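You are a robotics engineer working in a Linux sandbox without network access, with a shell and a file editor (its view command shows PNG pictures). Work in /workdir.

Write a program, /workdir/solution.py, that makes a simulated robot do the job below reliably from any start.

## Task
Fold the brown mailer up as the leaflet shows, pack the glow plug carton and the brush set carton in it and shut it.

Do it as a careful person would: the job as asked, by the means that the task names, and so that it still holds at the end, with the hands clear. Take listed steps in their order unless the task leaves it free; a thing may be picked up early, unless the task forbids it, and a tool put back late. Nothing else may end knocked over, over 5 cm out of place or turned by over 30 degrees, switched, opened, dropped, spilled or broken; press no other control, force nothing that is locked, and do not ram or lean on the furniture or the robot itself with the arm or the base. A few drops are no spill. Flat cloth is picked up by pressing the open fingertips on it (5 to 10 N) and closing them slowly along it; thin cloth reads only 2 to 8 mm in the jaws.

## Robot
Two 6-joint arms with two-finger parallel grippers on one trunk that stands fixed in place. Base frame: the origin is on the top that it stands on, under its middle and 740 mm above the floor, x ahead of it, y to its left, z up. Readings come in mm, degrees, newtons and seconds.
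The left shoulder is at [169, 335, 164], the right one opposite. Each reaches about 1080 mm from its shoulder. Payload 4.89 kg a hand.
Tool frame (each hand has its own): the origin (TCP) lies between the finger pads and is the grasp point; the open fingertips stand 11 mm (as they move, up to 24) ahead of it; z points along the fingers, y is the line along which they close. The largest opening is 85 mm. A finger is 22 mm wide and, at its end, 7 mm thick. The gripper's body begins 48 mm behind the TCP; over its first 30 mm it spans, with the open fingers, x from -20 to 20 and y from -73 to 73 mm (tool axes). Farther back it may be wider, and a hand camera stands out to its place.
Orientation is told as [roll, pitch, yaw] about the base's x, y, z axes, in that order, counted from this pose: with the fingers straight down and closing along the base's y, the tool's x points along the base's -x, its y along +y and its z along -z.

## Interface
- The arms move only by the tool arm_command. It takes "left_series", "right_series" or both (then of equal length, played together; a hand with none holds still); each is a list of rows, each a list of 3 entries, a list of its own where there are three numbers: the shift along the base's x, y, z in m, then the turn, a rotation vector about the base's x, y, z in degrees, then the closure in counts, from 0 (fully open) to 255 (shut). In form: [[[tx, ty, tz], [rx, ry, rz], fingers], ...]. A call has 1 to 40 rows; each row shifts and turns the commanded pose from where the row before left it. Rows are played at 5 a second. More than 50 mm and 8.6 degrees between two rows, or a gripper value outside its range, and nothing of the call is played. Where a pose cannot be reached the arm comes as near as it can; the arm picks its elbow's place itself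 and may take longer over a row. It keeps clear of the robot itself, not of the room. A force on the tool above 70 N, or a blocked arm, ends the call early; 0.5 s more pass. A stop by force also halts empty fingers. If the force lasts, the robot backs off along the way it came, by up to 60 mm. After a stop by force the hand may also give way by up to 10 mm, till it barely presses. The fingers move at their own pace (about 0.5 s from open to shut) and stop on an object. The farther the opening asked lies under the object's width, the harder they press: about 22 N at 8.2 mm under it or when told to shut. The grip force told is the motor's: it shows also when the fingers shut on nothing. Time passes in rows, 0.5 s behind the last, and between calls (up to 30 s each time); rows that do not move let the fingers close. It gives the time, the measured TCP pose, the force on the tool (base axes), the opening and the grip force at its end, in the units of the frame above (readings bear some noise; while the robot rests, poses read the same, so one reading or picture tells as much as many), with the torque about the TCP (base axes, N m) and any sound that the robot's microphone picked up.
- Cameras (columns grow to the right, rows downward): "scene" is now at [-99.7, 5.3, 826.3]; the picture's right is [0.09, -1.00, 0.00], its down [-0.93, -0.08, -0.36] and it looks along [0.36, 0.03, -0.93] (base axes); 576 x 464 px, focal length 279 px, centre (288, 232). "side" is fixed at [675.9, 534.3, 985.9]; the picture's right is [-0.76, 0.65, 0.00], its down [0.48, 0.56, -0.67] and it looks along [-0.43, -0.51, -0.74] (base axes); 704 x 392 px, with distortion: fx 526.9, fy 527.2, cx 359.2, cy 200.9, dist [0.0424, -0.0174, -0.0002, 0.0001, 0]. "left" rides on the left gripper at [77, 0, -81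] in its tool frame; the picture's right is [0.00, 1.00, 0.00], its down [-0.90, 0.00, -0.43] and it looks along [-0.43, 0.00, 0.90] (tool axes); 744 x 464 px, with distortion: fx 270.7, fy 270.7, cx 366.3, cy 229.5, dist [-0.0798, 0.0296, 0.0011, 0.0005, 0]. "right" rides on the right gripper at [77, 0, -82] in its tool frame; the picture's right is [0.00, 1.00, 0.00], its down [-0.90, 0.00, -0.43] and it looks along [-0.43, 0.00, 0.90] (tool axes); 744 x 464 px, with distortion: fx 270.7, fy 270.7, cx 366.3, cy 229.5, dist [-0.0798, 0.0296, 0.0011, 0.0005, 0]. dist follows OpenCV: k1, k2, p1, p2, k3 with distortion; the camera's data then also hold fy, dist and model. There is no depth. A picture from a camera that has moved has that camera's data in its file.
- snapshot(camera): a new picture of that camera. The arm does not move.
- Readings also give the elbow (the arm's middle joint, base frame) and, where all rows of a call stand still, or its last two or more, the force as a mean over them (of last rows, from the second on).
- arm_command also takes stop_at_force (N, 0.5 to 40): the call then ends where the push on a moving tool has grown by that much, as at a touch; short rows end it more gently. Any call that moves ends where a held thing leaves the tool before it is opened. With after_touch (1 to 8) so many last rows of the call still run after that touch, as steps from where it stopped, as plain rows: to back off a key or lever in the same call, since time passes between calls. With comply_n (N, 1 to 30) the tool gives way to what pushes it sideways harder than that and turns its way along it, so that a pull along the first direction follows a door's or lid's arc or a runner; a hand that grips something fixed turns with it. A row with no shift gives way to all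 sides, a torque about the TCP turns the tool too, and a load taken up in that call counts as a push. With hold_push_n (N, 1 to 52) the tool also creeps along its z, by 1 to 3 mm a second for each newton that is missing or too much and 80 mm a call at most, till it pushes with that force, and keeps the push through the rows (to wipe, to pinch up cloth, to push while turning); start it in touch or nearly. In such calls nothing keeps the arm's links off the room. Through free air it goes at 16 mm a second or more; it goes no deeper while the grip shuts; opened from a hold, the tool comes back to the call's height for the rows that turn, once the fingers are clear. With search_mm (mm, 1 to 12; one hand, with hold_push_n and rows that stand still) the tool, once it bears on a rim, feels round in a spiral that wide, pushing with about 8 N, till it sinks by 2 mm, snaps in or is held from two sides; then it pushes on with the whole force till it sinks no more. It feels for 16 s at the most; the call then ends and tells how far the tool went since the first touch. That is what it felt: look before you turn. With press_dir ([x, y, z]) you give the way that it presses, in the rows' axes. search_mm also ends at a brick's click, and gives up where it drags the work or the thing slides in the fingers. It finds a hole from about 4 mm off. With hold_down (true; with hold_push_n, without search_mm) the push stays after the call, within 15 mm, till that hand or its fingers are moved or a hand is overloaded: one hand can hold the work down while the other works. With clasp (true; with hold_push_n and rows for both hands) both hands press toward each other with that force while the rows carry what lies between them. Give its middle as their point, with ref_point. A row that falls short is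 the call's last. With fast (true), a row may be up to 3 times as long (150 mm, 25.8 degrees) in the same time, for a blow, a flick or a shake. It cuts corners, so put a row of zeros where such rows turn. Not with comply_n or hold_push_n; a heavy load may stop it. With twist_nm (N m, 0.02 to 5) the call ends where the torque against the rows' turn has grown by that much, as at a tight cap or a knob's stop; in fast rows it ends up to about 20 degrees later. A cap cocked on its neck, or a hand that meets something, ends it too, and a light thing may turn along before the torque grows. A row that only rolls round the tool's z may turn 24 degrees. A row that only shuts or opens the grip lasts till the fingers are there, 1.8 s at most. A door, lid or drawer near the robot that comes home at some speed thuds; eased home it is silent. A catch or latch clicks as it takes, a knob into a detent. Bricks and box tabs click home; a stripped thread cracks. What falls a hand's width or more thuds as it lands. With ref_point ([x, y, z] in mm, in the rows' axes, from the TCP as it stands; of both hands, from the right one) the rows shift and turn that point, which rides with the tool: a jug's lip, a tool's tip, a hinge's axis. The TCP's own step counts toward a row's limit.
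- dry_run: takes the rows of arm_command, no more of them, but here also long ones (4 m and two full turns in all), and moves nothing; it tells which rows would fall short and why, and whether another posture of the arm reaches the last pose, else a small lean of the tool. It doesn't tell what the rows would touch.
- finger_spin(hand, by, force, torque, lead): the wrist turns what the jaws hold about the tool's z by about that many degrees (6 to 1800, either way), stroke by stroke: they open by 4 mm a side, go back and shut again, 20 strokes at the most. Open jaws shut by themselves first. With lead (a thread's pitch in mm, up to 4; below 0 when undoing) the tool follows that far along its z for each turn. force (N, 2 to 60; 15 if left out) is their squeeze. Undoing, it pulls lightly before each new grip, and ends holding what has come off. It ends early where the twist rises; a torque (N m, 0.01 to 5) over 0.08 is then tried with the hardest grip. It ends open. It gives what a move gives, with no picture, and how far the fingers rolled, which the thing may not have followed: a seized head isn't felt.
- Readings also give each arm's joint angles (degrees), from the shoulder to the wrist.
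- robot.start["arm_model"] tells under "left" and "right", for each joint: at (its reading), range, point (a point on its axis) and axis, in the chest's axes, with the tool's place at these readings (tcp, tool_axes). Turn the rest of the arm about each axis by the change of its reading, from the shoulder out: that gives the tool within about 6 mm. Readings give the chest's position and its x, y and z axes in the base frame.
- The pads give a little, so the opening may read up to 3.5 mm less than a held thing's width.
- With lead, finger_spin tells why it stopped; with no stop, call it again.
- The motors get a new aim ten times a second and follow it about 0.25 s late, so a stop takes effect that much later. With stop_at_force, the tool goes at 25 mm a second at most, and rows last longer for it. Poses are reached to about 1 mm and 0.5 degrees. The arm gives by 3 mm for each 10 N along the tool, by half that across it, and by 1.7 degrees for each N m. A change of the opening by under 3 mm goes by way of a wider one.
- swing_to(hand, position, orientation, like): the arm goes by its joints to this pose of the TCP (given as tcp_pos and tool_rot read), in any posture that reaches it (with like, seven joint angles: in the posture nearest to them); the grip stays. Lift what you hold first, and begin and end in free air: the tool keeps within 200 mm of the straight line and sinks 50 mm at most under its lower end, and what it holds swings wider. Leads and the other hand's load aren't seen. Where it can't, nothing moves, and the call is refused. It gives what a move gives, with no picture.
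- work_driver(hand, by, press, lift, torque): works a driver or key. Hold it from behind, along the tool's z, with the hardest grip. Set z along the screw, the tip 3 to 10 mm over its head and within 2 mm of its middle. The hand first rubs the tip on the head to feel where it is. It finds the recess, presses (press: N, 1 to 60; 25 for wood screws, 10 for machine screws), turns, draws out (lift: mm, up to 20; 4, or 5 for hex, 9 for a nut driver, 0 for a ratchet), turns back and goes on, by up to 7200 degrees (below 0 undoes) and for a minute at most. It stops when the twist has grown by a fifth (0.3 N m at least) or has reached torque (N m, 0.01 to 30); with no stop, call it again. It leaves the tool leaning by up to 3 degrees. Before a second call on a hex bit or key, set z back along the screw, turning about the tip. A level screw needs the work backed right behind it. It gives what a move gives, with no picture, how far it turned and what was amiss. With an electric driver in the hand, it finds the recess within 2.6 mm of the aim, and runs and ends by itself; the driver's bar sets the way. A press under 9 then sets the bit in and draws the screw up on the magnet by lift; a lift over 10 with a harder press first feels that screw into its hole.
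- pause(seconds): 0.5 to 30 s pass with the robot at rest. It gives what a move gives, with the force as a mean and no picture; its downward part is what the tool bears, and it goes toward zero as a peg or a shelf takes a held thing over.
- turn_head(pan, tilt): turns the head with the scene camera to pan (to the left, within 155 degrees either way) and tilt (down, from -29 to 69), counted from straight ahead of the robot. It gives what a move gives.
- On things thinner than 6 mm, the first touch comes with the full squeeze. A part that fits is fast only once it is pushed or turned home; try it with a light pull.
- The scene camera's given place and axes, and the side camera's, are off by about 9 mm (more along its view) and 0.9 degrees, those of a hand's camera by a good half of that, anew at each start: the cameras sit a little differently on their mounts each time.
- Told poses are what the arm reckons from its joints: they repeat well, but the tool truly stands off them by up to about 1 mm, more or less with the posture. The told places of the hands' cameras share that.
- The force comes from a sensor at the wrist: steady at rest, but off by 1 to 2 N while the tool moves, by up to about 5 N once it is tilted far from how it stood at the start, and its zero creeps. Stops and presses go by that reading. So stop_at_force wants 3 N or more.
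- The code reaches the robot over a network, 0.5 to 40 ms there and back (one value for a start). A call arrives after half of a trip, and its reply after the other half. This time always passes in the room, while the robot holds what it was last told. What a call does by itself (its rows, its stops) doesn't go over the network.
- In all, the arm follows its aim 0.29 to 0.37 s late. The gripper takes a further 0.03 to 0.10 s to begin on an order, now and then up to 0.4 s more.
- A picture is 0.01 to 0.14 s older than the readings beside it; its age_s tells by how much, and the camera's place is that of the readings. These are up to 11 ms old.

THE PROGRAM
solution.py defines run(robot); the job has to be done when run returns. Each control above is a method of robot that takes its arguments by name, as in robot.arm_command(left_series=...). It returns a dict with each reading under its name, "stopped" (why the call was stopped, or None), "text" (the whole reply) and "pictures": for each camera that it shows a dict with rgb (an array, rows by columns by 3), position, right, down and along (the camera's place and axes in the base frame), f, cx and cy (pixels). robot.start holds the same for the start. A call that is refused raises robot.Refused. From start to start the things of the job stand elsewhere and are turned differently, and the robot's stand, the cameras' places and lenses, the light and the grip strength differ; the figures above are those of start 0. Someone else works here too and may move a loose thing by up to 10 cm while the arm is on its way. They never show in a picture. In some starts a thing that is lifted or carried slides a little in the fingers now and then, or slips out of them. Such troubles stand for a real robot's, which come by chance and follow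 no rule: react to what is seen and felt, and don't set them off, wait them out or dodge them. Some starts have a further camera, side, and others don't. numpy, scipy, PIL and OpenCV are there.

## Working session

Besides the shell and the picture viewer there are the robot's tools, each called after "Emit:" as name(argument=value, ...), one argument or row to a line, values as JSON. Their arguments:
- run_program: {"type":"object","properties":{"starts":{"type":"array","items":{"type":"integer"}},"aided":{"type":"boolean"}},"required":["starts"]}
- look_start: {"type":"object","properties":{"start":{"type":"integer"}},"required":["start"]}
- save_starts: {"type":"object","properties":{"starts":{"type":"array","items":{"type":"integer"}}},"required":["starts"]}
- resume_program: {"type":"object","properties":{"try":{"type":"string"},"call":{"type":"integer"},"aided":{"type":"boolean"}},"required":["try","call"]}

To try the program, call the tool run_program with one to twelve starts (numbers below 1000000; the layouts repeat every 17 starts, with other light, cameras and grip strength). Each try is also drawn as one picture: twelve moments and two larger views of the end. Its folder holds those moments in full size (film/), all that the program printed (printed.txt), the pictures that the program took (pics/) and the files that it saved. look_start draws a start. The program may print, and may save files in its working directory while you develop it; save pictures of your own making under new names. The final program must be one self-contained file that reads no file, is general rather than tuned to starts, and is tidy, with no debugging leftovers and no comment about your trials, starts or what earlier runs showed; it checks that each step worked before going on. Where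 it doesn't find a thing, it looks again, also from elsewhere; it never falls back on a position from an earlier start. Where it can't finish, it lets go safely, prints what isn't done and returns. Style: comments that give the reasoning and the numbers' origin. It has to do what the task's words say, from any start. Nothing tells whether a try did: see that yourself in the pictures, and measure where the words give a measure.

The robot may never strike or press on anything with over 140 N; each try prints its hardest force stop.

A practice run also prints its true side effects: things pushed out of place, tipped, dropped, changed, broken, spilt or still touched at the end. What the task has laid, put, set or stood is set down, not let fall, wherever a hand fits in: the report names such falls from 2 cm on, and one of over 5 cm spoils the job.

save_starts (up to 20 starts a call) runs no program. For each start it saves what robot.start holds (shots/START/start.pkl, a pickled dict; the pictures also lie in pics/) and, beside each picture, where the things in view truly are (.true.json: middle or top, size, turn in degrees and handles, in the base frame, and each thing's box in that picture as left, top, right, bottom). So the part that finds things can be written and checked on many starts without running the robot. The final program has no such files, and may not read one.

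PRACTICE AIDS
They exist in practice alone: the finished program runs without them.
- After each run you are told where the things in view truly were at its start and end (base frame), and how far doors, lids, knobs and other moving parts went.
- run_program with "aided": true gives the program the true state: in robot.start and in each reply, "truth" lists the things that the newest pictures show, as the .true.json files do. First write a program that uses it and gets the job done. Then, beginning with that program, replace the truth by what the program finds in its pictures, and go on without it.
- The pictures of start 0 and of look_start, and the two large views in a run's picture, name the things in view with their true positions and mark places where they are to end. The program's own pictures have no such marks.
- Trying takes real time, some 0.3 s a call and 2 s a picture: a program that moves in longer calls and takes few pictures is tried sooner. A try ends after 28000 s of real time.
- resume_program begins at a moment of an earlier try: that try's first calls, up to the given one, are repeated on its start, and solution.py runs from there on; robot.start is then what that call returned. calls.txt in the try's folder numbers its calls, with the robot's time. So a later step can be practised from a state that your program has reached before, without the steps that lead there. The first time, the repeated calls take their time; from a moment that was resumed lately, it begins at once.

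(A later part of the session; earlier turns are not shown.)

```bash
cd /workdir; cat src/c_moves.py
```

```text
# ---------------------------------------------------------------- the hand movements of each fold
# All are given in the mailer's frame, with the working hand on its +Y side.

# A crease springs back to 0.6 of the angle at which it was held for some seconds, so each is
# held at about 152 degrees to stand square afterwards. Only the tuck is spared that: the lid has
# no latch and stays shut by the friction of the tuck, which must keep its spring.
DWELL = 6
STANDING = {'front': 90, 'back': 91, 'tuck': 15}
EARS = ('back ear', 'front ear')
FLAP = ('outer', 'top', 'inner')
OPEN = {'lid': -25, 'tuck': 58}
EDGE = {'front': 65, 'tuck': 58}
# The creases that tilt each of the blank's two ends.
ENDS = {'front': ('front',), 'tuck': ('back', 'lid', 'tuck')}


def rest_pose(hand):
    """Out of the other arm's way, looking back at the work: the mat, not the brown floor, is then behind it."""
    return Pose(vec(410, SIGN[hand] * 320, 335), -SIGN[hand] * 120, 50 * heading(SIGN[hand] * 60), 0)


def second_view(hand, middle):
    """Over the blank with the camera turned half round from rest: the two pictures tell its mount's error."""
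    return Pose(vec(np.clip(middle[0] + 40, 270, 330), middle[1] / 2 + SIGN[hand] * 50, 310), SIGN[hand] * 90, 0 * UP, 0)


def idle_poses(hand):
    """At rest, or swung outwards so that the other arm can reach in beside this one's foot."""
    s = SIGN[hand]
    return [rest_pose(hand)] + [Pose(vec(60, s * 420, 380) + 370 * heading(s * a), s * (a + 200), 0 * UP, 0) for a in (0, 55, 110)]


def against(f, panel, folds, point, cam, lean=(0, 0)):
    """The shut fingertips (22 x 14 mm) laid against the outside of a panel, at this flat point."""
    rotation, shift = placed(folds)[panel]
    outward = -rotation[:, 2]
    along = outward @ tool_axes(cam, vec(*lean, 0))
    reach = 11 * abs(along[0]) + 7 * abs(along[1]) + 12 * max(0, along[2])
    return f.tip(rotation @ vec(*point, 0) + shift + reach * outward, cam, 0, lean)


def edge_pose(f, panel, y, cam, u, a=0):
    """The side of the shut fingertips at u from the hinge of a panel's free edge that stands at angle a."""
    hinge, azimuth = {'front': (-54, 180), 'tuck': (224, 0)}[panel]
    out = heading(azimuth)
    point = vec(hinge, y, CARD / 2) + (u * cosd(a) + 0.5 * sind(a)) * out + (u * sind(a) - 0.5 * cosd(a)) * UP
    return f.tip(point, cam, 0, a / 5 * out[:2], off=(-11 * np.sign(cosd(cam - azimuth)), 0))


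# The blank's inner corners, where a fingertip cannot slide off, and the way into each.
NOOKS = (((236, 82.5), 225), ((67.5, 145.5), 225), ((-67.5, 145.5), 315))


def push_way(f, nook, direction, length, cam):
    """Shoving the flat blank by an inner corner, the fingertips just clear of the table."""
    spot, inward = vec(*nook[0], 1.2), heading(nook[1])
    start, end = f.tip(spot - 9 * inward, cam), f.tip(spot + length * heading(direction), cam)
    return [raised(start, 40), start, f.tip(spot, cam), end, raised(end, 40)]


def edge_hold(f, panel, y):
    """On the base, in line with the push on that edge, leaning away from it."""
    return f.tip((30, y, CARD), 90, 0, (8, 0)) if panel == 'front' else f.tip((20, y, CARD), 90, 0, (-10, 0))


def corner_hold(f, cam):
    """On the base's far corner, the fingers wide apart so that the mailer cannot turn under them."""
    return f.tip((25, -62, CARD), cam, 75, (6, 0))


def flap_hold(f, y):
    """On the far side flap, beyond the ears, so that the lid can lie over the base."""
    return f.tip((0, y, CARD), -90, 72, (0, (y + 205) * -0.6))


def slope(panel, folds):
    """The angle between the table and the front wall or the tuck."""
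    return sum(folds.get(name, 0) for name in ENDS[panel])


def pinch_pose(f, panel, folds, y, cam, slant, r=24, w=0, aside=0):
    """Pinching the front wall or the tuck at this slant, r from its crease; aside counts outwards."""
    rotation, shift = placed(folds)[panel]
    crease = rotation @ vec(PANELS[panel].hinge[0], y, CARD / 2) + shift
    out = heading(PANELS[panel].azimuth)
    tips = crease + (r * cosd(slant) + aside * sind(slant)) * out + (r * sind(slant) - aside * cosd(slant)) * UP
    return f.tip(tips, cam, w, (90 - slant) * out[:2])


def catch_way(f, panel, folds, y, cam=90):
    """Down over the panel's free edge. If the panel lies low, the outer finger gets under it and draws it up."""
    slant = np.clip(slope(panel, folds), 62, 110)
    low = EDGE[panel] * sind(max(0, slant - slope(panel, folds)))
    closing = [pinch_pose(f, panel, folds, y, cam, slant, 24 + t * low / 3.5, t * (38 + low / 3), t * 0.55 * low)
               for t in (1, 0.75, 0.5, 0.25, 0)]
    return [withdrawn(closing[0], 65), *closing]


def carry_pose(f, back, cam, r=24):
    """Holding the tuck, with lid and back wall stretched in line at this angle."""
    return pinch_pose(f, 'tuck', {'back': back}, 0, cam, np.interp(back, (0, 28, 80, 115), (62, 88, 92, 104)), r)


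def back_sweep(f, cam):
    """The fingertip starts near the tuck's end and climbs: friction then lifts the card instead of
    buckling it. Once the lid is clear of the knuckles it slides down to the wall itself. The hand
    comes down well behind, lest the knuckles meet the tuck end-on."""
    def at(a, r):
        return against(f, 'back', {'back': a}, (54 + r, 10), cam)
    there = [f.tip((262, 10, z), cam) for z in (250, 130)] + [at(a, min(204, 177 + 0.4 * a)) for a in steps(46, 128, 7.5)]
    there += [at(128, 150), at(128, 100), at(130, 50), at(145, 50), at(170, 50)]
    back = [at(140, 50), at(128, 50), at(126, 200)] + [at(a, 204) for a in steps(118, 78, 8)]
    return there, back + [raised(back[-1], 60)]


def front_sweep(f, cam):
    def at(a):
        return against(f, 'front', {'front': a}, (-54 - max(50, 64 - a / 4), 60), cam, (-15, 6))
    start = f.tip((-134, 60, 7), cam, 0, (-15, 6))
    there = [withdrawn(start, 90), start] + [at(a) for a in steps(22, 161, 10)]
    return there, [at(a) for a in (135, 115, 95, 75)] + [withdrawn(at(70), 60)]


def ear_sweep(f, ear, first=-35):
    """Squaring the walls has bent the ears outwards, the back one to behind the wing, so for that one
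    the hand lies low at first."""
    def at(a):
        x, lean = (80, (np.interp(a, (-30, 30), (0, -18)), np.interp(a, (-20, 45), (55, 42)))) if ear == 'back ear' else (-80, (-8, 25))
        return against(f, (ear, 1), {**STANDING, (ear, 1): a}, (x, np.interp(a, (-35, 20), (134, 127))), 180, lean)
    there = [at(a) for a in steps(first - 18, 153, 12)]
    return [withdrawn(there[0], 70), *there], [at(a) for a in (135, 115, 95, 75)] + [withdrawn(at(70), 70)]


def wing_sweep(f, back=STANDING['back'], first=0):
    """The hand comes in from the front and passes well outside the wing's tip."""
    def at(a):
        return against(f, ('wing', 1), {'back': back, ('wing', 1): a}, (164, 122), 180, (-32, 35))
    there = [at(a) for a in steps(min(first, 0) - 20, 153, 12)]
    start = there[0]._replace(tcp=there[0].tcp + f.axes @ vec(18, 30, 0))
    return [withdrawn(start, 90), start, *there], [at(a) for a in (135, 115, 95, 75)] + [withdrawn(at(70), 70)]


def clamp_pose(f, z=CARD, w=0, tilt=0):
    """Pinching the front wall down at its foot; tilt rocks the mailer about its far side."""
    arm = vec(0, 40.5, z)
    return f.tip(vec(-54, -90.5, 0) + turn(vec(tilt, 0, 0)) @ arm, -90, w, (0, -tilt))


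def clamp_way(f):
    """In from the front, where the knuckles pass the tuck."""
    return [f.tip((-90, -50, 130), -90, 32), f.tip((-75, -50, 82), -90, 32), clamp_pose(f, 76, 32), clamp_pose(f, 8, 32)]


def roll_way(f):
    """One finger raises the side flap, tips it over the ears and draws it down inside, the other
    backing the wall. It keeps its place on the card: dragged inwards, a fingertip folds up."""
    def at(y, z, w=30, lean=20, back=7):
        return f.tip((-20, y, z), 180, w, (-6, lean), off=(0, -w / 2 - back))

    def about(y, z, a, r):
        """The spot r from the hinge (y, z) on the outside of card that stands at angle a."""
        return y + r * cosd(a) + 1.5 * sind(a), z + r * sind(a) - 1.5 * cosd(a)
    enter = [at(245, 110, 0), at(245, 13, 0), at(219, 13, 0)]
    rise = [at(83 + 136 * cosd(a), 136 * sind(a) - 20, 0 if a < 35 else 30) for a in steps(16, 65, 7)]
    rise += [at(*about(90.5, 1.5, a, r)) for a, r in ((72, 108), (80, 103), (88, 100))]
    tip = [at(*about(90.5, 66.5, a, 34), 30, 29 - a / 10) for a in steps(100, 160, 15)]
    tip += [at(*about(84, 67, a, 20.5), w, lean, 0)
            for a, w, lean in ((170, 30, 12), (185, 30, 12), (200, 30, 11), (215, 30, 9), (232, 30, 6))]
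    home = [lock_pose(f, 42, 30, 10, 81), lock_pose(f, 34, 34, 22, 80), lock_pose(f, 26, 34, 35, 80)]
    home += [lock_pose(f, z, w, 35, y) for z, w, y in ((26, 27, 83), (27.5, 20, 85), (29, 13, 86.5), (31, 0, 87.3))]
    return enter, rise, tip, home


def lock_pose(f, z, w, lean=35, y=87.3):
    """Astride the side wall, leaning so far that the palm meets its top before the fingertips meet the base."""
    return f.tip((-21 + 1.5 * lean, y, z), 180, w, (-lean, 0))


def rim_hold(f):
    """On the outer half of the far side wall's top, outside the wing's path."""
    return f.tip((5, -92, 68), -90, 0, (0, -15), off=(-3, 0))


def opening_way(f, folds, y):
    """Holding the tuck, pull the lid back and bend the tuck forward at once; then ease both."""
    def at(lid, tuck):
        return pinch_pose(f, 'tuck', {'back': 89, 'lid': lid}, y, 90, 89 + lid + tuck)
    return ([at(*a) for a in np.linspace((folds['lid'], folds['tuck']), (-62, 110), 9)],
            [at(*a) for a in np.linspace((-55, 100), (-27, 64), 4)])


def fork_pose(f, lid, tuck, r, w, back=90):
    """Fingers astride the lid's front corner: the front one on the tuck, r from the corner, and the
    rear one on the lid, as soon as a lean of 25 degrees lets it get there."""
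    rotation, shift = placed({'back': back, 'lid': lid, 'tuck': tuck})['tuck']
    lean = np.degrees(np.arccos(r * sind(tuck) / w)) + 90 - back - lid
    return f.tip(rotation @ vec(224 + r, 0, 0) + shift, 90, w, (min(lean, 25), 0), off=(0, -w / 2))


def stroke_pose(f, lid):
    """The rear finger strokes the lid towards its front edge as it sinks; the front one passes outside the box."""
    rotation, shift = placed({'back': 90, 'lid': lid})['lid']
    return f.tip(rotation @ vec(np.interp(lid, (68, 82, 94), (185, 198, 204)), 0, 0) + shift, 90, 39, (-13, 0), off=(0, 19.5))


# Lid angle, tuck angle, r and opening on the way to shut. The tuck's end passes the front wall's top at a
# lid angle of 58 and clears it by 10 mm. The fingers close as the tuck bends, so that the rear one is not
# dragged inwards.
SHUTTING = np.array([(-15, 72, 38, 50), (5, 80, 38, 50), (25, 88, 38, 50), (34, 94, 38, 50), (42, 100, 37, 47),
                     (50, 111, 35, 43), (56, 116, 33, 39), (62, 114, 29, 39), (68, 108, 24, 39)])


def shutting_way(f, folds):
    """From wherever the lid rests: guiding the tuck in, and pressing on till it meets the floor at a lid angle of 93."""
    lid = min(folds['lid'], 80)
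    pressing = [stroke_pose(f, a) for a in steps(max(lid, 72), 94, 3)]
    if lid < 64:
        r, w = (np.interp(lid, SHUTTING[:, 0], SHUTTING[:, i]) for i in (2, 3))
        # The back wall may lean out by some degrees; it comes upright on the way.
        guiding = [fork_pose(f, *corner, np.interp(corner[0], (lid, lid + 60), (folds['back'], 90)))
                   for corner in ((lid, folds['tuck'], r, w), *SHUTTING[SHUTTING[:, 0] > lid + 4])]
    else:
        guiding = [stroke_pose(f, lid)]
    return [raised(guiding[0], 60), raised(guiding[0], 10), *guiding[1:]], pressing


Carton = namedtuple('Carton', 'name colour size')
CARTONS = (Carton('glow plug carton', 'yellow', (110, 52, 18)), Carton('brush set carton', 'blue', (78, 48, 19)))


def carton_grasp(f, carton, cam, lean, shut=False):
    """Across the carton's width, the fingertips 7 mm over the table; f has X along the carton."""
    open_ = f.tip((0, 0, 7 + 11 * sind(abs(lean))), cam, carton.size[1], (lean, 0))
    return open_._replace(w=0 if shut else carton.size[1] + 24)


def carton_corners(carton):
    return vec(*carton.size) * vec((1, 1, 0), (1, -1, 0), (-1, -1, 0), (-1, 1, 0)) / 2


def carton_shove(f, carton, direction, length, cam, lean):
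    """The shut fingers push through the carton's middle."""
    ahead = heading(direction)
    touch = -(abs(ahead) @ carton.size / 2 + 9) * ahead + (5 + 11 * sind(norm(lean))) * UP
    start, end = (f.tip(touch + by * ahead, cam, 0, lean) for by in (-12, length))
    return [raised(start, 45), start, end, raised(f.tip(touch + (length - 12) * ahead, cam, 0, lean), 45)]


def pack_pose(f, carton, cam):
    """Holding the carton along the box with its underside at the table's level."""
    return f.tip((0, 0, 7), cam, carton.size[1])._replace(w=0)


# What each step asks of the arms, for the planner: the holding hand's pose, and telling poses of
# the working hand, each with the folds that the mailer has then.

def edge_needs(f, folds, panel, y, cam):
    poses = [(edge_pose(f, panel, y, cam, EDGE[panel] + beyond, a), {**folds, panel: max(a, 20)}) for beyond, a in ((8, 0), (0, 80))]
    return edge_hold(f, panel, y), poses


def front_edge_needs(f, folds, y, cam):
    return edge_needs(f, folds, 'front', y, cam)


def tuck_edge_needs(f, folds, y, cam):
    return edge_needs(f, folds, 'tuck', y, cam)


def front_needs(f, folds, holding_cam, cam):
    there = front_sweep(f, cam)[0]
    return corner_hold(f, holding_cam), [(there[1], folds), (there[-1], {**folds, 'front': 154})]


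def back_needs(f, folds, y, cam):
    there = back_sweep(f, cam)[0]
    poses = [(there[-1], 154), (there[13], 128), (there[1], 60)] + [(carry_pose(f, a, cam), a) for a in (80, 115)]
    return flap_hold(f, y), [(catch_way(f, 'tuck', folds, 0, cam)[1], {**folds, 'back': 15})] + [(pose, {**folds, 'back': a}) for pose, a in poses]


def side_needs(f, folds):
    enter, rise, tip, home = roll_way(f)
    poses = [way[i] for way in (ear_sweep(f, EARS[0])[0], ear_sweep(f, EARS[1])[0], wing_sweep(f)[0]) for i in (1, 9, -1)]
    poses += [tip[4], home[0], lock_pose(f, 1, 0)]
    return clamp_pose(f), [(pose, folds) for pose in poses] + [(pose, {**folds, ('outer', 1): a}) for pose, a in ((enter[1], 12), (rise[4], 45))]


def open_needs(f, folds, y):
    there = opening_way(f, folds, y)[0]
    return rim_hold(f), [(there[0], folds), (there[-1], {**folds, 'lid': -62, 'tuck': 110})]


def shut_needs(f, folds):
    poses = [(fork_pose(f, *corner), {**folds, 'lid': corner[0], 'tuck': corner[1]}) for corner in [(-25, 62, 38, 50), *SHUTTING[::3]]]
    return rim_hold(f), poses + [(stroke_pose(f, 94), {**folds, 'lid': 90, 'tuck': 90})]


def handle_needs(f, folds, panel, y):
    return None, [(pose, folds) for pose in catch_way(f, panel, folds, y)[3::-3]] + [(withdrawn(catch_way(f, panel, folds, y)[-1], 70), folds)]


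def front_handle_needs(f, folds, y):
    return handle_needs(f, folds, 'front', y)


def tuck_handle_needs(f, folds, y):
    return handle_needs(f, folds, 'tuck', y)


# The front wall has a thumb notch in its middle.
OPTIONS = {front_edge_needs: [(y, cam) for y in (28, -28, 58, -58) for cam in (180, 0)],
           tuck_edge_needs: [(y, cam) for y in (0, 42, -42) for cam in (0, 180)],
           front_needs: [(holding_cam, cam) for holding_cam in (0, 180) for cam in (90, 180)],
           back_needs: [(y, cam) for y in (-205, -175) for cam in (90, -90)],
           side_needs: [()], open_needs: [(25,)], shut_needs: [()],
           front_handle_needs: [(26,), (-26,), (58,), (-58,)], tuck_handle_needs: [(0,), (40,), (-40,)]}
```

```bash
cd /workdir; cat src/e_plan.py
```

```text
# ---------------------------------------------------------------- planning where to work
# The arms' common reach is small, so the mailer is slid to a fit place for each step. A place is
# rated by its least margin in mm; a joint's degrees count as about what the tool moves for them.

Step = namedtuple('Step', 'needs folds sides', defaults=((1, -1),))
Way = namedtuple('Way', 'margin hand s option')
Grasp = namedtuple('Grasp', 'hand idle cam lean')
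HOPELESS, ENOUGH, AMPLE = -15, 8, 25
GRID_STEP, GRID_CORNER, GRID_SHAPE = vec(18, 18, 10), vec(0, -252, -180), (22, 29, 36)
NODES = np.indices(GRID_SHAPE).reshape(3, -1).T
PLACES = GRID_CORNER + GRID_STEP * NODES
# A degree's turn moves the blank's rim by about 3 mm.
EFFORT = vec(1, 1, 3)


def mirrored(folds, s):
    return {(name[0], s * name[1]) if isinstance(name, tuple) else name: a for name, a in folds.items()}


def spread_out(points, count):
    """So many of the points, as far apart as may be."""
    chosen = list(points[:1])
    while 0 < len(chosen) < count:
        chosen.append(points[norm(points[:, None] - np.array(chosen)).min(1).argmax()])
    return np.array(chosen).reshape(-1, 3)


def some(links, rows, columns=slice(None)):
    return links[0][rows, columns], links[1][rows, columns], links[2][columns]


def between(one, other, count):
    """Places on the straight way from one to the other, turning the short way round."""
    change = other - one
    return one + np.linspace(0, 1, count)[:, None] * vec(*change[:2], wrap(change[2]))


def effort(one, other):
    change = other - one
    change[..., 2] = wrap(change[..., 2])
    return norm(change * EFFORT)


def aloofness(spots):
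    """How far outside the stretch of table on which the mailer is slid and turned."""
    return abs(spots[..., 1]) - 380


def shoved(f, spot, shift):
    """Where a push at a spot takes the flat blank: friction acts about its centre of area, at a mean 130 mm."""
    place = f.place
    for _ in range(10):
        at, centre = carried(place[None], [spot * vec(1, f.s, 0), (65, 0, 0)])[0]
        spin = np.degrees(np.cross(at - centre, shift / 10)[2] / (130 ** 2 + dot(at - centre, at - centre)))
        place = at + shift / 10 + turn(spin * UP) @ (place * vec(1, 1, 0) - at) + (place[2] + spin) * UP
    return place


class Planner:
    def __init__(self, room):
        self.room, self.shapes, self.barred = room, {}, []

    def choices(self, step):
        """Hand, side and option for a step, without those that were lately tried in vain."""
        ways = [(hand, s, option) for option in OPTIONS[step.needs] for s in step.sides for hand in HANDS]
        return [way for way in ways if (step.needs, *way) not in self.barred] or ways

    def shape(self, folds):
        """The mailer's points, and a few of those that stand up: what lies flat passes under the robot."""
        key = str(sorted(folds.items(), key=str))
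        if key not in self.shapes:
            points = card_points(folds)
            high = points[points[:, 2] > 12]
            self.shapes[key] = points, np.vstack([spread_out(high, 19), high[np.argsort(-high[:, 2])[:5]]])
        return self.shapes[key]

    def room_gap(self, links):
        """For the wrist and the hand: the upper links pass high over everything on the table."""
        first, last, radii = some(housed(links), slice(None), slice(5, None))
        return (np.minimum(lookup(self.room.free, first), lookup(self.room.free, last)) - radii).min(1)

    def arm_margin(self, hand, pose, places=HERE):
        """The joints' limits are 159 (elbow, where the arm meets itself) and 175 (roll)."""
        arm = posture(hand, pose, places)
        margin = np.min([5 * (156 - arm.elbow), 2 * (arm.elbow - 15), 3 * (170 - abs(arm.roll))], 0)
        live = margin > HOPELESS
        tips = carried(places[live], [withdrawn(pose, -tip_length(pose.w)).tcp])[:, 0]
        margin[live] = np.min([margin[live], self.room_gap(some(arm.links, live)), lookup(self.room.free, tips) - 12,
                               gap(some(arm.links, live, slice(4, None)), MAST, 8),
                               gap(some(arm.links, live, slice(7, None)), some(arm.links, live, slice(3)), 20)], 0)
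        return margin, arm.links

    def margins(self, needs, folds, hand, s, option, places):
        f = Frame(0, 0, 0, s)
        hold, work = needs(f, mirrored(folds, s), *option)
        margin = lookup(self.room.inside, carried(places, corners('base'))).min(1) + 5
        if hold is None:
            other = posture(OTHER[hand], rest_pose(OTHER[hand]), 0 * places).links
        else:
            other = posture(OTHER[hand], hold, places).links
            margin = np.minimum(margin, lookup(self.room.inside, carried(places, [hold.tcp])[:, 0]) - 25)
            live = margin > HOPELESS
            margin[live] = np.minimum(margin[live], self.free_margin(OTHER[hand], [hold, withdrawn(hold, 100)], None, places[live]))
        for pose, shape in work:
            live = np.flatnonzero(margin > HOPELESS)
            own, links = self.arm_margin(hand, pose, places[live])
            margin[live] = np.minimum(margin[live], own)
            links, live = some(links, own > HOPELESS), live[own > HOPELESS]
            if not len(live):
                break
            points, high = (carried(places[live], f.world(p)) for p in self.shape(shape))
            found = [margin[live], gap(links, some(other, live), GUARDS), lookup(self.room.free, points).min(1) + 5]
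            found += [ball_gap(high, thing) for thing in (MAST, some(housed(links), slice(None), slice(7)), some(housed(other), live, slice(7)))]
            margin[live] = np.min(found, 0)
        return np.clip(margin, HOPELESS, AMPLE)

    def ways(self, step, f):
        """The ways to do a step with the mailer where it is, best first."""
        return sorted((Way(self.margins(step.needs, step.folds, *way, f.place[None])[0], *way) for way in self.choices(step)),
                      key=lambda way: -way.margin)

    def best_margins(self, step, places):
        best = np.full(len(places), float(HOPELESS))
        for way in self.choices(step):
            lacking = best < AMPLE
            if lacking.any():
                best[lacking] = np.maximum(best[lacking], self.margins(step.needs, step.folds, *way, places[lacking]))
        return best

    def costs_from(self, place, margin):
        """The cost of sliding from the place to each node of the grid, dear where the margin is small."""
        toll = np.where(margin > HOPELESS / 2, 1 + (np.maximum(0, 12 - margin) / 3) ** 2, np.inf)
        near = np.argsort(effort(place, PLACES))[:8]
        links = [(np.full(8, len(PLACES)), near, (effort(place, PLACES[near]) + 1) * np.minimum(toll[near], 200))]
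        for step in np.indices((3, 3, 3)).reshape(3, -1).T - 1:
            if step.any():
                to = np.ravel_multi_index((NODES + step).T, GRID_SHAPE, mode=('clip', 'clip', 'wrap'))
                at = np.flatnonzero(np.isfinite(toll[to]) & ((NODES[to] - NODES)[:, :2] == step[:2]).all(1))
                links.append((at, to[at], norm(step * GRID_STEP * EFFORT) * toll[to[at]]))
        at, to, cost = (np.concatenate(part) for part in zip(*links))
        costs, before = dijkstra(sparse.csr_matrix((cost, (at, to)), (len(PLACES) + 1,) * 2),
                                 indices=len(PLACES), return_predecessors=True)
        return costs[:-1], before

    def slide(self, handle, step, then, f):
        """How to take hold of the mailer and through which places to slide it for a step; None if
        that gains nothing. Places near the middle, and those that suit the next step too, come first."""
        now = self.ways(step, f)[0].margin
        best, found = now - 22, None
        rated = np.full(len(PLACES), np.nan)
        for grip in [way for way in self.ways(Step(handle, step.folds), f) if way.margin > -3][:5]:
            if best > AMPLE - 10:
                break
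            costs, before = self.costs_from(f.place, self.margins(handle, step.folds, *grip[1:], PLACES))
            loss = costs / 100 + np.maximum(0, abs(PLACES[:, 1]) - 110) / 15 + max(0, ENOUGH - grip.margin)
            for batch in np.array_split(np.argsort(loss), 40):
                batch = batch[AMPLE - loss[batch] > best]
                if not len(batch):
                    break
                new = batch[np.isnan(rated[batch])]
                rated[new] = self.best_margins(step, PLACES[new])
                rated[new[rated[new] < max(3, now + 2)]] = -np.inf
                if then:
                    new = new[rated[new] - loss[new] > best]
                    rated[new] -= np.maximum(0, 15 - self.best_margins(then, PLACES[new])) / 3
                node = batch[np.argmax(rated[batch] - loss[batch])]
                if rated[node] - loss[node] > best:
                    best, path = rated[node] - loss[node], [node]
                    while before[path[0]] < len(PLACES):
                        path.insert(0, before[path[0]])
                    found = grip, [f.place, *PLACES[path]]
        return found and (found[0], self.straightened(handle, step.folds, *found))

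    def straightened(self, handle, folds, grip, places):
        """Leave out the places that a straight slide passes just as safely."""
        margin = self.margins(handle, folds, *grip[1:], np.array(places))
        kept = [0]
        while kept[-1] < len(places) - 1:
            i = kept[-1]
            kept.append(next((k for k in range(len(places) - 1, i + 1, -1)
                              if self.margins(handle, folds, *grip[1:], between(places[i], places[k], 25)).min()
                              >= min(12, margin[i:k + 1].min()) - 1), i + 1))
        return [places[i] for i in kept]

    def pushes(self, f, steps_wanted):
        """The shoves of the flat blank as hand and poses, first those after which one of these steps is best done."""
        pushes = []
        for s, nook, turned, length in itertools.product((1, -1), NOOKS, (-35, 0, 35), (25, 50, 80, 120)):
            g = f.side(s)
            after = shoved(g, vec(*nook[0], 0), length * g.axes @ heading(nook[1] + turned))
            ways = [(hand, push_way(g, nook, nook[1] + turned, length, cam)) for hand in HANDS for cam in (0, 180)]
            reach = [self.free_margin(hand, sampled(hand, way, 25, 15))[0] for hand, way in ways]
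            # On its way the blank must come no nearer to anything than it is.
            clear = lookup(self.room.free, carried(between(f.place, after, 6), self.shape({})[0])).min(1)
            if max(reach) > 3 and clear.min() >= min(clear[0] - 3, 10):
                pushes.append((after, length, ways[int(np.argmax(reach))]))
        if not pushes:
            return []
        places, lengths, ways = zip(*pushes)
        # A shove ends some 10 mm and 5 degrees off what is foreseen, so its neighbours count too.
        misses = vec(10, 10, 5) * np.vstack([HERE, np.eye(3), -np.eye(3)])
        around = (np.array(places)[:, None] + misses).reshape(-1, 3)
        score = np.max([self.best_margins(step, around) for step in steps_wanted], 0)
        return [ways[i] for i in np.argsort(np.array(lengths) / 30 - score.reshape(len(places), -1).mean(1))]

    def free_margin(self, hand, poses, other=None, places=HERE):
        """For these poses, carried to each of the places, with the other hand at the given pose or at rest."""
        other = posture(OTHER[hand], other or rest_pose(OTHER[hand])).links
        margin = np.full(len(places), float(AMPLE))
        for pose in poses:
            live = np.flatnonzero(margin > HOPELESS)
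            own, links = self.arm_margin(hand, pose, places[live])
            margin[live] = np.minimum(margin[live], own)
            live = live[own > HOPELESS]
            margin[live] = np.minimum(margin[live], gap(some(links, own > HOPELESS), other, GUARDS))
        return margin

    def grasps(self, carton, places, leans=(0, 15, -15, 30, -30)):
        """For a carton at each of the places, the ways to pick it up and what each is worth."""
        ways, worth = [], []
        for hand, cam, lean in itertools.product(HANDS, (0, 180), leans):
            grasp = carton_grasp(Frame(0, 0, 0), carton, cam, lean)
            for i, idle in enumerate(idle_poses(OTHER[hand])):
                margin = self.free_margin(hand, [grasp, raised(grasp, 45)], idle, places)
                ways.append(Grasp(hand, idle, cam, lean))
                worth.append(np.where(margin > 0, 10 + np.minimum(margin, 15) - abs(lean) / 6 - i, margin))
        return ways, np.array(worth)

    def parking(self, carton, grasp):
        """A free spot outside the folding's stretch, on the hand's own side if may be; or None."""
        room = self.room
        free = room.mat & (room.inside > 55) & (room.flat > 90)
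        spots = PLAN[::4, ::4][free[::4, ::4]]
        spots = spots[(spots[:, 0] > 100) & (aloofness(spots) > 0) & (norm(abs(spots) - vec(60, 420, 0)) > 200)]
        spots = np.vstack([spots + turned * UP for turned in range(0, 360, 20)])
        held = carton_grasp(Frame(0, 0, 0), carton, grasp.cam, grasp.lean)
        upright = carton_grasp(Frame(0, 0, 0), carton, grasp.cam, 0)
        margin = self.free_margin(grasp.hand, [held, raised(held, 45), upright], None, spots)
        roll = abs(posture(grasp.hand, held, spots).roll)
        score = 4 * margin - roll / 5 - norm(spots[:, :2] - vec(300, SIGN[grasp.hand] * 480)) / 6
        return spots[np.argmax(np.where(margin > 5, score, -np.inf))] if (margin > 5).any() else None

    def nudges(self, carton, place):
        """The shoves that bring a carton from beside an arm's foot to where it can be picked up, best first."""
        f = Frame(*place)
        shoves = list(itertools.product((0, 90, 180, 270), (40, 70, 100)))
        after = np.array([place + length * heading(f.angle + way) for way, length in shoves])
        outward = f.local(f.origin + heading(atand(place[1] - 420 * np.sign(place[1]), place[0] - 60)))[:2]
        found = []
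        for (way, length), there, worth in zip(shoves, after, self.grasps(carton, after)[1].max(0)):
            passed = carried(between(place, there, 5), carton_corners(carton))
            clear = lookup(self.room.flat, passed).min(1)
            if clear.min() < min(clear[0] - 3, 10) or lookup(self.room.inside, there) < 45:
                continue
            for hand, cam, lean in itertools.product(HANDS, (90, -90, 0, 180), (0, 20, 35)):
                poses = carton_shove(f, carton, way, length, way + cam, lean * outward)
                for i, idle in enumerate(idle_poses(OTHER[hand])):
                    margin = self.free_margin(hand, poses[:3], idle)[0]
                    if margin > -8:
                        found.append((worth + min(margin, 10) - length / 20 - i / 2 - 2 * (cam % 180 == 0), hand, idle, poses))
        return [nudge[1:] for nudge in sorted(found, key=lambda nudge: -nudge[0])]

    def clearance(self, hand, pose, other, card, laden):
        """From what the robot does not check itself: the room and the card's points. A carton in the
        hand, taken as three balls in a row, must also keep off the robot."""
        links = posture(hand, pose).links
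        found = [self.room_gap(links)[0], ball_gap(card[None], housed(links))[0]]
        if laden:
            balls = pose.tcp + vec((-40, 0, 15), (0, 0, 15), (40, 0, 15)) @ tool_axes(pose.cam, pose.lean).T
            things = MAST, posture(OTHER[hand], other).links, some(links, slice(None), slice(1))
            found.append(min(lookup(self.room.free, balls).min(), norm(balls[:, None] - card).min(initial=np.inf),
                             *(ball_gap(balls[None], thing)[0] for thing in things)) - 26)
        return min(found)

    def routes(self, hand, start, goal, other, card, heights, laden):
        """Up, across and down: first the ways with room all round, high ones before low ones. Then those that
        pass close to the robot, which checks that itself, and last those close to anything else."""
        def over(pose, height):
            least, top = min(5, self.free_margin(hand, [pose], other)[0] - 3), 0
            for rise in steps(0, max(0, height - pose.tcp[2]), 40)[1:]:
                if self.free_margin(hand, [raised(pose, rise)], other)[0] < least:
                    break
                top = rise
            return raised(pose, top)

        def clearance(poses):
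            return min(self.clearance(hand, pose, other, card, laden) for pose in poses)
        vias = None, (330, 0), (400, SIGN[hand] * 280), (220, 0), (480, 0)
        least, tight = min(0, clearance([start, goal])) - (0 if laden else 8), []
        for via, height in [*itertools.product(vias, heights), *itertools.product(vias, (200, 130))]:
            way = [over(start, height), over(goal, height)]
            if via:
                way.insert(1, blend(*(unwound(hand, pose) for pose in way), 0.5)._replace(tcp=vec(*via, height)))
            poses = sampled(hand, way, 30, 15)
            clear, own = clearance(poses), self.free_margin(hand, poses[:-1], other)[0]
            if min(clear, own) >= 5:
                yield [*way, goal]
            elif clear >= least:
                tight.append((4 * min(clear, 5) + np.clip(own, HOPELESS, 5), [*way, goal]))
        yield from (way for _, way in sorted(tight, key=lambda route: -route[0]))
```

```bash
cd /workdir; sed -n 1,320p src/f_job.py
```

```text
# ---------------------------------------------------------------- the job

RAISED, SQUARE = 13, 83
# From the hands' rest, a half-hidden carton is placed up to this many mm wrong.
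FAR_DOUBT = 40
# The TCP's heights for crossing over the work; the open lid's tuck reaches up to 210.
HEIGHTS = 275, 350, 440


class Job:
    def __init__(self, robot):
        self.robot, self.hands = robot, Hands(robot)
        self.frame = self.planner = self.trying = self.holder = None
        self.folds, self.errors = dict.fromkeys(FOLDS, 0), np.zeros(18)
        self.cartons, self.packed = {}, []
        self.unlifted, self.locked, self.wing_folds = set(ENDS), set(), {1: 0, -1: 0}

    # ------------------------------------------------------------ looking

    def view(self, camera):
        picture = self.robot.snapshot(camera=camera)['pictures'][camera]
        links = [posture(hand, self.hands.pose(hand)).links for hand in HANDS] + [MAST]
        links = [np.concatenate([part[i][0] if i < 2 else part[i] for part in links]) for i in range(3)]
        return View(camera, picture, links, self.errors.reshape(3, 6)[CAMERAS.index(camera)])

    def views_from_above(self):
        views = []
        for hand in HANDS:
            self.travel(hand, second_view(hand, self.frame.world((60, 0, 0))), (310, 380))
            views.append(self.view(hand))
            self.retire(hand)
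        return views

    def spot_cartons(self, views, doubt=0):
        """Note the places of the cartons that these pictures show, unless they are within doubt of the known ones."""
        for carton in CARTONS:
            place = None if carton in self.packed else carton_in(views, carton, self.planner.room.inside > -15)
            if place is not None and (carton not in self.cartons or norm((place - self.cartons[carton])[:2]) >= doubt):
                self.cartons[carton] = place

    def seek(self, carton):
        """If a carton's place is not known, look with all cameras, swinging the arms aside in turn till it shows."""
        if carton in self.cartons:
            return self.cartons[carton]
        for i in range(4):
            for hand in sorted(HANDS, key=lambda hand: self.hands.pose(hand).tcp[2]):
                self.retire(hand, idle_poses(hand)[i])
            self.spot_cartons([self.view(camera) for camera in CAMERAS], FAR_DOUBT)
            if carton in self.cartons:
                break
        self.retire_both()
        if carton not in self.cartons:
            self.spot_cartons(self.views_from_above(), FAR_DOUBT)
        if carton not in self.cartons:
            raise Trouble(f'the {carton.name} was not found')
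        return self.cartons[carton]

    def mailer_in(self, views):
        """A locked side holds its own creases and the two walls."""
        held = [name for s in self.locked for name in ('front', 'back', *((name, s) for name in EARS + FLAP))]
        return mailer_in(views, self.frame.place, self.folds, self.errors, [name for name in FOLDS if name not in held])

    def look(self):
        """Bring both hands to rest and find the mailer's place and folds anew."""
        self.retire_both()
        views = [self.view(camera) for camera in CAMERAS]
        found = self.mailer_in(views)
        if not found:
            views += self.views_from_above()
            found = self.mailer_in(views)
        self.robot.keep(views, self.folds, self.frame, found, mailer_in.stats)  # dev
        if not found:
            raise Trouble('the mailer cannot be made out')
        # A flat panel's outline hardly changes with a few degrees, and over the table's edge it shows none,
        # so an untouched crease counts as flat.
        self.frame = Frame(*found[0])
        self.folds = {name: a if self.folds[name] or abs(a) > RAISED else 0 for name, a in found[1].items()}
        self.folds.update({name: 0 for end in self.unlifted for name in ENDS[end]})
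        self.spot_cartons(views, FAR_DOUBT)
        self.arrange()

    def confirm(self, hand):
        """Just before this hand comes down on the mailer: make sure that it still lies where it did."""
        found = self.mailer_in([self.view('scene'), self.view(OTHER[hand])])
        if found and effort(self.frame.place, found[0]) > 9:
            raise Trouble('the mailer has been moved')

    def footprint(self, carton):
        return filled(Frame(*self.cartons[carton]).world(carton_corners(carton)))

    def blank(self):
        """The part of the plan that the mailer covers."""
        return np.any([filled(self.frame.world(corners(name) @ rotation.T + shift))
                       for name, (rotation, shift) in placed(self.folds).items()], 0)

    def arrange(self, handled=None):
        """Tell the planner what is in the way: of the mailer, or else of the carton that is handled."""
        self.planner.room.arrange([self.footprint(carton) for carton in self.cartons if carton != handled],
                                  handled and self.blank())

    def survey(self):
        """Find the table, the things on it and the cameras' errors."""
        hands = self.hands
        self.robot.turn_head(pan=0, tilt=69)
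        views = [self.view('scene')]
        for hand in HANDS:
            here = hands.pose(hand)
            hands.move(hand, here._replace(tcp=vec(*here.tcp[:2], 380)))
        for hand in sorted(HANDS, key=lambda hand: -SIGN[hand] * hands.pose(hand).tcp[1]):
            hands.move(hand, raised(rest_pose(hand), 50), rest_pose(hand))
        views += [self.view(camera) for camera in CAMERAS]
        room = Room(views)
        self.frame, self.planner = Frame(*blank_in(views, room.inside > 0)), Planner(room)
        self.spot_cartons(views)
        room.furnish(views, np.any([self.blank(), *map(self.footprint, self.cartons)], 0))
        views += self.views_from_above()
        place, self.errors = calibrated(views, self.frame.place)
        self.frame = Frame(*place)
        self.robot.keep(views, self.folds, self.frame, (place, self.folds), calibrated.n)  # dev
        self.spot_cartons(views)
        for carton in CARTONS:
            self.seek(carton)
        room.furnish(views[:4], np.any([self.blank(), *map(self.footprint, self.cartons)], 0))

    # ------------------------------------------------------------ getting about

    def route(self, hand, pose, heights=HEIGHTS, laden=False):
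        """Take the best route that the robot's own check passes; whether the hand got there."""
        hands = self.hands
        hands.settle(hand)
        points = self.frame.world(card_points(self.folds, 18))
        routes = self.planner.routes(hand, hands.pose(hand), pose, hands.pose(OTHER[hand]), points[points[:, 2] > 12], heights, laden)
        way = next((way for way in routes if hands.can(hand, *way)), None)
        if way:
            hands.move(hand, *way)
        return norm(hands.pose(hand).tcp - pose.tcp) < 6

    def travel(self, hand, pose, heights=HEIGHTS, laden=False):
        """If the other arm bars all routes and holds nothing, it is swung aside."""
        other = OTHER[hand]
        for aside in [None] + idle_poses(other)[2:] * (other != self.holder):
            if (aside is None or self.route(other, aside)) and self.route(hand, pose, heights, laden):
                return
        raise Trouble(f'the {hand} arm finds no way to where it should go')

    def retire(self, hand, pose=None):
        pose = pose or rest_pose(hand)
        if norm(self.hands.pose(hand).tcp - pose.tcp) > 10:
            self.travel(hand, pose)

    def retire_both(self):
        """The hand that is nearer the other's side goes first."""
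        for hand in 2 * sorted(HANDS, key=lambda hand: SIGN[hand] * self.hands.pose(hand).tcp[1]):
            with contextlib.suppress(Trouble):
                self.retire(hand)

    @contextlib.contextmanager
    def holding(self, hand, pose, force, draw=0 * UP):
        """Press the work down, drawing it sideways with the force `draw` only: the table's friction
        is a third of the load. The arm gives 1 mm for 3 N, so it goes on pressing while the other works."""
        hands = self.hands
        self.travel(hand, withdrawn(pose, 100))
        self.confirm(hand)
        free = hands.weigh(hand, withdrawn(pose, 15))
        hands.move(hand, *[raised(pose, z) for z in steps(4, -2, 1.5)])
        for share in (0.5, 0.8, 1, 1):
            surplus = hands.force(hand) - free - share * (force * UP - draw)
            hands.weigh(hand, hands.aim[hand]._replace(tcp=hands.aim[hand].tcp + np.clip(surplus / (4, 4, 3.2), -4, 4)), step=1.5)
        if (hands.force(hand) - free)[2] < force / 2:
            raise Trouble('the holding hand met nothing')
        self.holder = hand
        yield
        self.retire(OTHER[hand])
        self.holder = None
        hands.move(hand, withdrawn(hands.pose(hand), 100))

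    def clear_hands(self):
        """After a mishap: put down what is still held, open the fingers and draw them back from the work."""
        hands, self.holder = self.hands, None
        for hand in sorted(HANDS, key=lambda hand: abs(hands.force(hand)[2])):
            hands.settle(hand)
            if any(self.holds(hand, carton) for carton in CARTONS):
                hands.feel(hand, raised(hands.aim[hand], 25 - hands.aim[hand].tcp[2]), 8)
            pose = hands.pose(hand)
            if pose.tcp[2] < 240:
                pose = pose._replace(w=np.clip(hands.width(hand) + 12, 30, 85) if hands.width(hand) > 1 else 0)
                aside = [pose._replace(tcp=pose.tcp + 40 * (heading(a) + UP)) for a in range(0, 360, 45)]
                aside.sort(key=lambda out: -self.planner.free_margin(hand, [out], hands.pose(OTHER[hand]))[0] if self.planner else 0)
                ways = [withdrawn(pose, by) for by in (90, 60, 30)] + aside
                out = next((out for out in ways if hands.can(hand, blend(pose, out, 1.3))), withdrawn(pose, 15))
                with contextlib.suppress(Trouble):
                    hands.move(hand, pose, out, step=20)
        self.retire_both()

    def prepare(self, step, then=None):
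        """Slide the mailer to a fit place for the step, if need be. Returns the way to do it."""
        for enough in (ENOUGH, 4, 1, -3):
            step = step._replace(folds=dict(self.folds))
            way = self.planner.ways(step, self.frame)[0]
            if way.margin >= enough:
                break
            panel, handle = ('front', front_handle_needs) if self.folds['front'] > RAISED else ('tuck', tuck_handle_needs)
            slide = slope(panel, self.folds) > RAISED and self.planner.slide(handle, step, then, self.frame)
            if not slide:
                break
            self.trying = (handle, *slide[0][1:])
            self.slide(panel, *slide)
            self.look()
        print(step.needs.__name__, way, self.frame.place)  # dev
        self.trying = (step.needs, *way[1:])
        if way.margin < -3:
            raise Trouble('no place was found where the arms can do the next step')
        return way.hand, self.frame.side(way.s), way.option

    def pinch(self, hand, way):
        """Close on a panel. Returns by how much the fingers were held off, which later poses must add."""
        hands = self.hands
        self.travel(hand, way[0])
        if not self.holder:
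            self.confirm(hand)
        hands.move(hand, *way[1:], way[-1], step=20)
        self.check_pinch(hand)
        return hands.pose(hand).tcp - way[-1].tcp

    def check_pinch(self, hand):
        if not 1.5 < self.hands.width(hand) < 9:
            raise Trouble('the fingers did not close on the card')

    def release(self, hand):
        free = self.hands.aim[hand]._replace(w=30)
        self.hands.move(hand, free, free, withdrawn(free, 70), step=25)

    def slide(self, panel, grip, places):
        hands, hand = self.hands, grip.hand
        print('slide', grip, np.array(places).round().tolist())  # dev

        def way(place):
            return catch_way(Frame(*place, grip.s), panel, self.folds, *grip.option)
        lift = max(0, self.pinch(hand, way(places[0]))[2])
        path = [place for a, b in zip(places, places[1:]) for place in between(a, b, int(effort(a, b) / 22) + 2)[1:]]
        hands.move(hand, *[raised(way(place)[-1], lift + 1) for place in (places[0], *path)], step=30)
        hands.move(hand, raised(way(places[-1])[-1], lift))
        self.release(hand)
        self.frame = Frame(*places[-1])

    # ------------------------------------------------------------ the cartons

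    def reach(self, hand, idle, poses):
        """Bring the hand to the first of these low poses, if it can go through them all."""
        try:
            self.retire(OTHER[hand], idle)
            self.travel(hand, poses[0], (150, 90, 275, 350))
        except Trouble:
            return False
        return self.hands.can(hand, *poses[1:])

    def holds(self, hand, carton):
        return self.hands.opening[hand] == 0 and abs(self.hands.width(hand) - carton.size[1] + 1) < 5

    def grasp(self, carton, grasp):
        """From just above the carton: look whether it is still there, go down and close on it."""
        hands, hand, before = self.hands, grasp.hand, self.cartons.pop(carton)
        place = carton_in([self.view(hand)], carton, norm(PLAN - before * (1, 1, 0)) < 70)
        print('hover', before, place)  # dev
        if place is None:
            return False
        place[2] = before[2] + wrap(2 * (place[2] - before[2])) / 2
        self.cartons[carton] = place
        if effort(before, place) > 40:
            return False
        pose = carton_grasp(Frame(*place), carton, grasp.cam, grasp.lean)
        hands.move(hand, raised(pose, 30))
        if not hands.feel(hand, pose, 8):
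            hands.grip(hand, 0)
            if self.holds(hand, carton):
                return True
        hands.move(hand, hands.aim[hand]._replace(w=pose.w), raised(pose, 45))
        return False

    def pick(self, carton, suits):
        """Close on the carton with a grasp that suits, first shoving it to where that can be done."""
        for _ in range(6):
            place = self.seek(carton)
            self.arrange(carton)
            grasps, worth = self.planner.grasps(carton, place[None])
            fit = (grasps[i] for i in np.argsort(-worth[:, 0]) if worth[i, 0] > 0 and suits(grasps[i]))
            for grasp in itertools.islice(fit, 3):
                pose = carton_grasp(Frame(*place), carton, grasp.cam, grasp.lean)
                print('grasp', carton.name, place, grasp.hand, grasp.idle.tcp, grasp[2:], worth.max())  # dev
                if self.reach(grasp.hand, grasp.idle, [raised(pose, 45), pose]):
                    if self.grasp(carton, grasp):
                        return grasp
                    break
            else:
                hand, _, poses = next((nudge for nudge in self.planner.nudges(carton, place)[:5] if self.reach(*nudge)), (None,) * 3)
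                if not hand:
                    break
                print('nudge', carton.name, place, hand, poses[2].tcp - poses[1].tcp)  # dev
                del self.cartons[carton]
                self.hands.move(hand, *poses[1:], step=15)
        raise Trouble(f'the {carton.name} could not be picked up')

    @contextlib.contextmanager
    def carrying(self, carton, grasp):
        """Lift the carton; if anything then goes wrong while it is in the hand, put it back."""
        origin = self.cartons.pop(carton)
        try:
            self.hands.move(grasp.hand, raised(self.hands.aim[grasp.hand], 30))
            self.check_load(grasp.hand, carton)
            yield
        except Trouble:
            if self.holds(grasp.hand, carton):
                self.set_down(carton, grasp, origin)
            raise

    def check_load(self, hand, carton):
        if not self.holds(hand, carton):
            raise Trouble(f'the {carton.name} slipped out of the fingers')

    def set_down(self, carton, grasp, spot):
```

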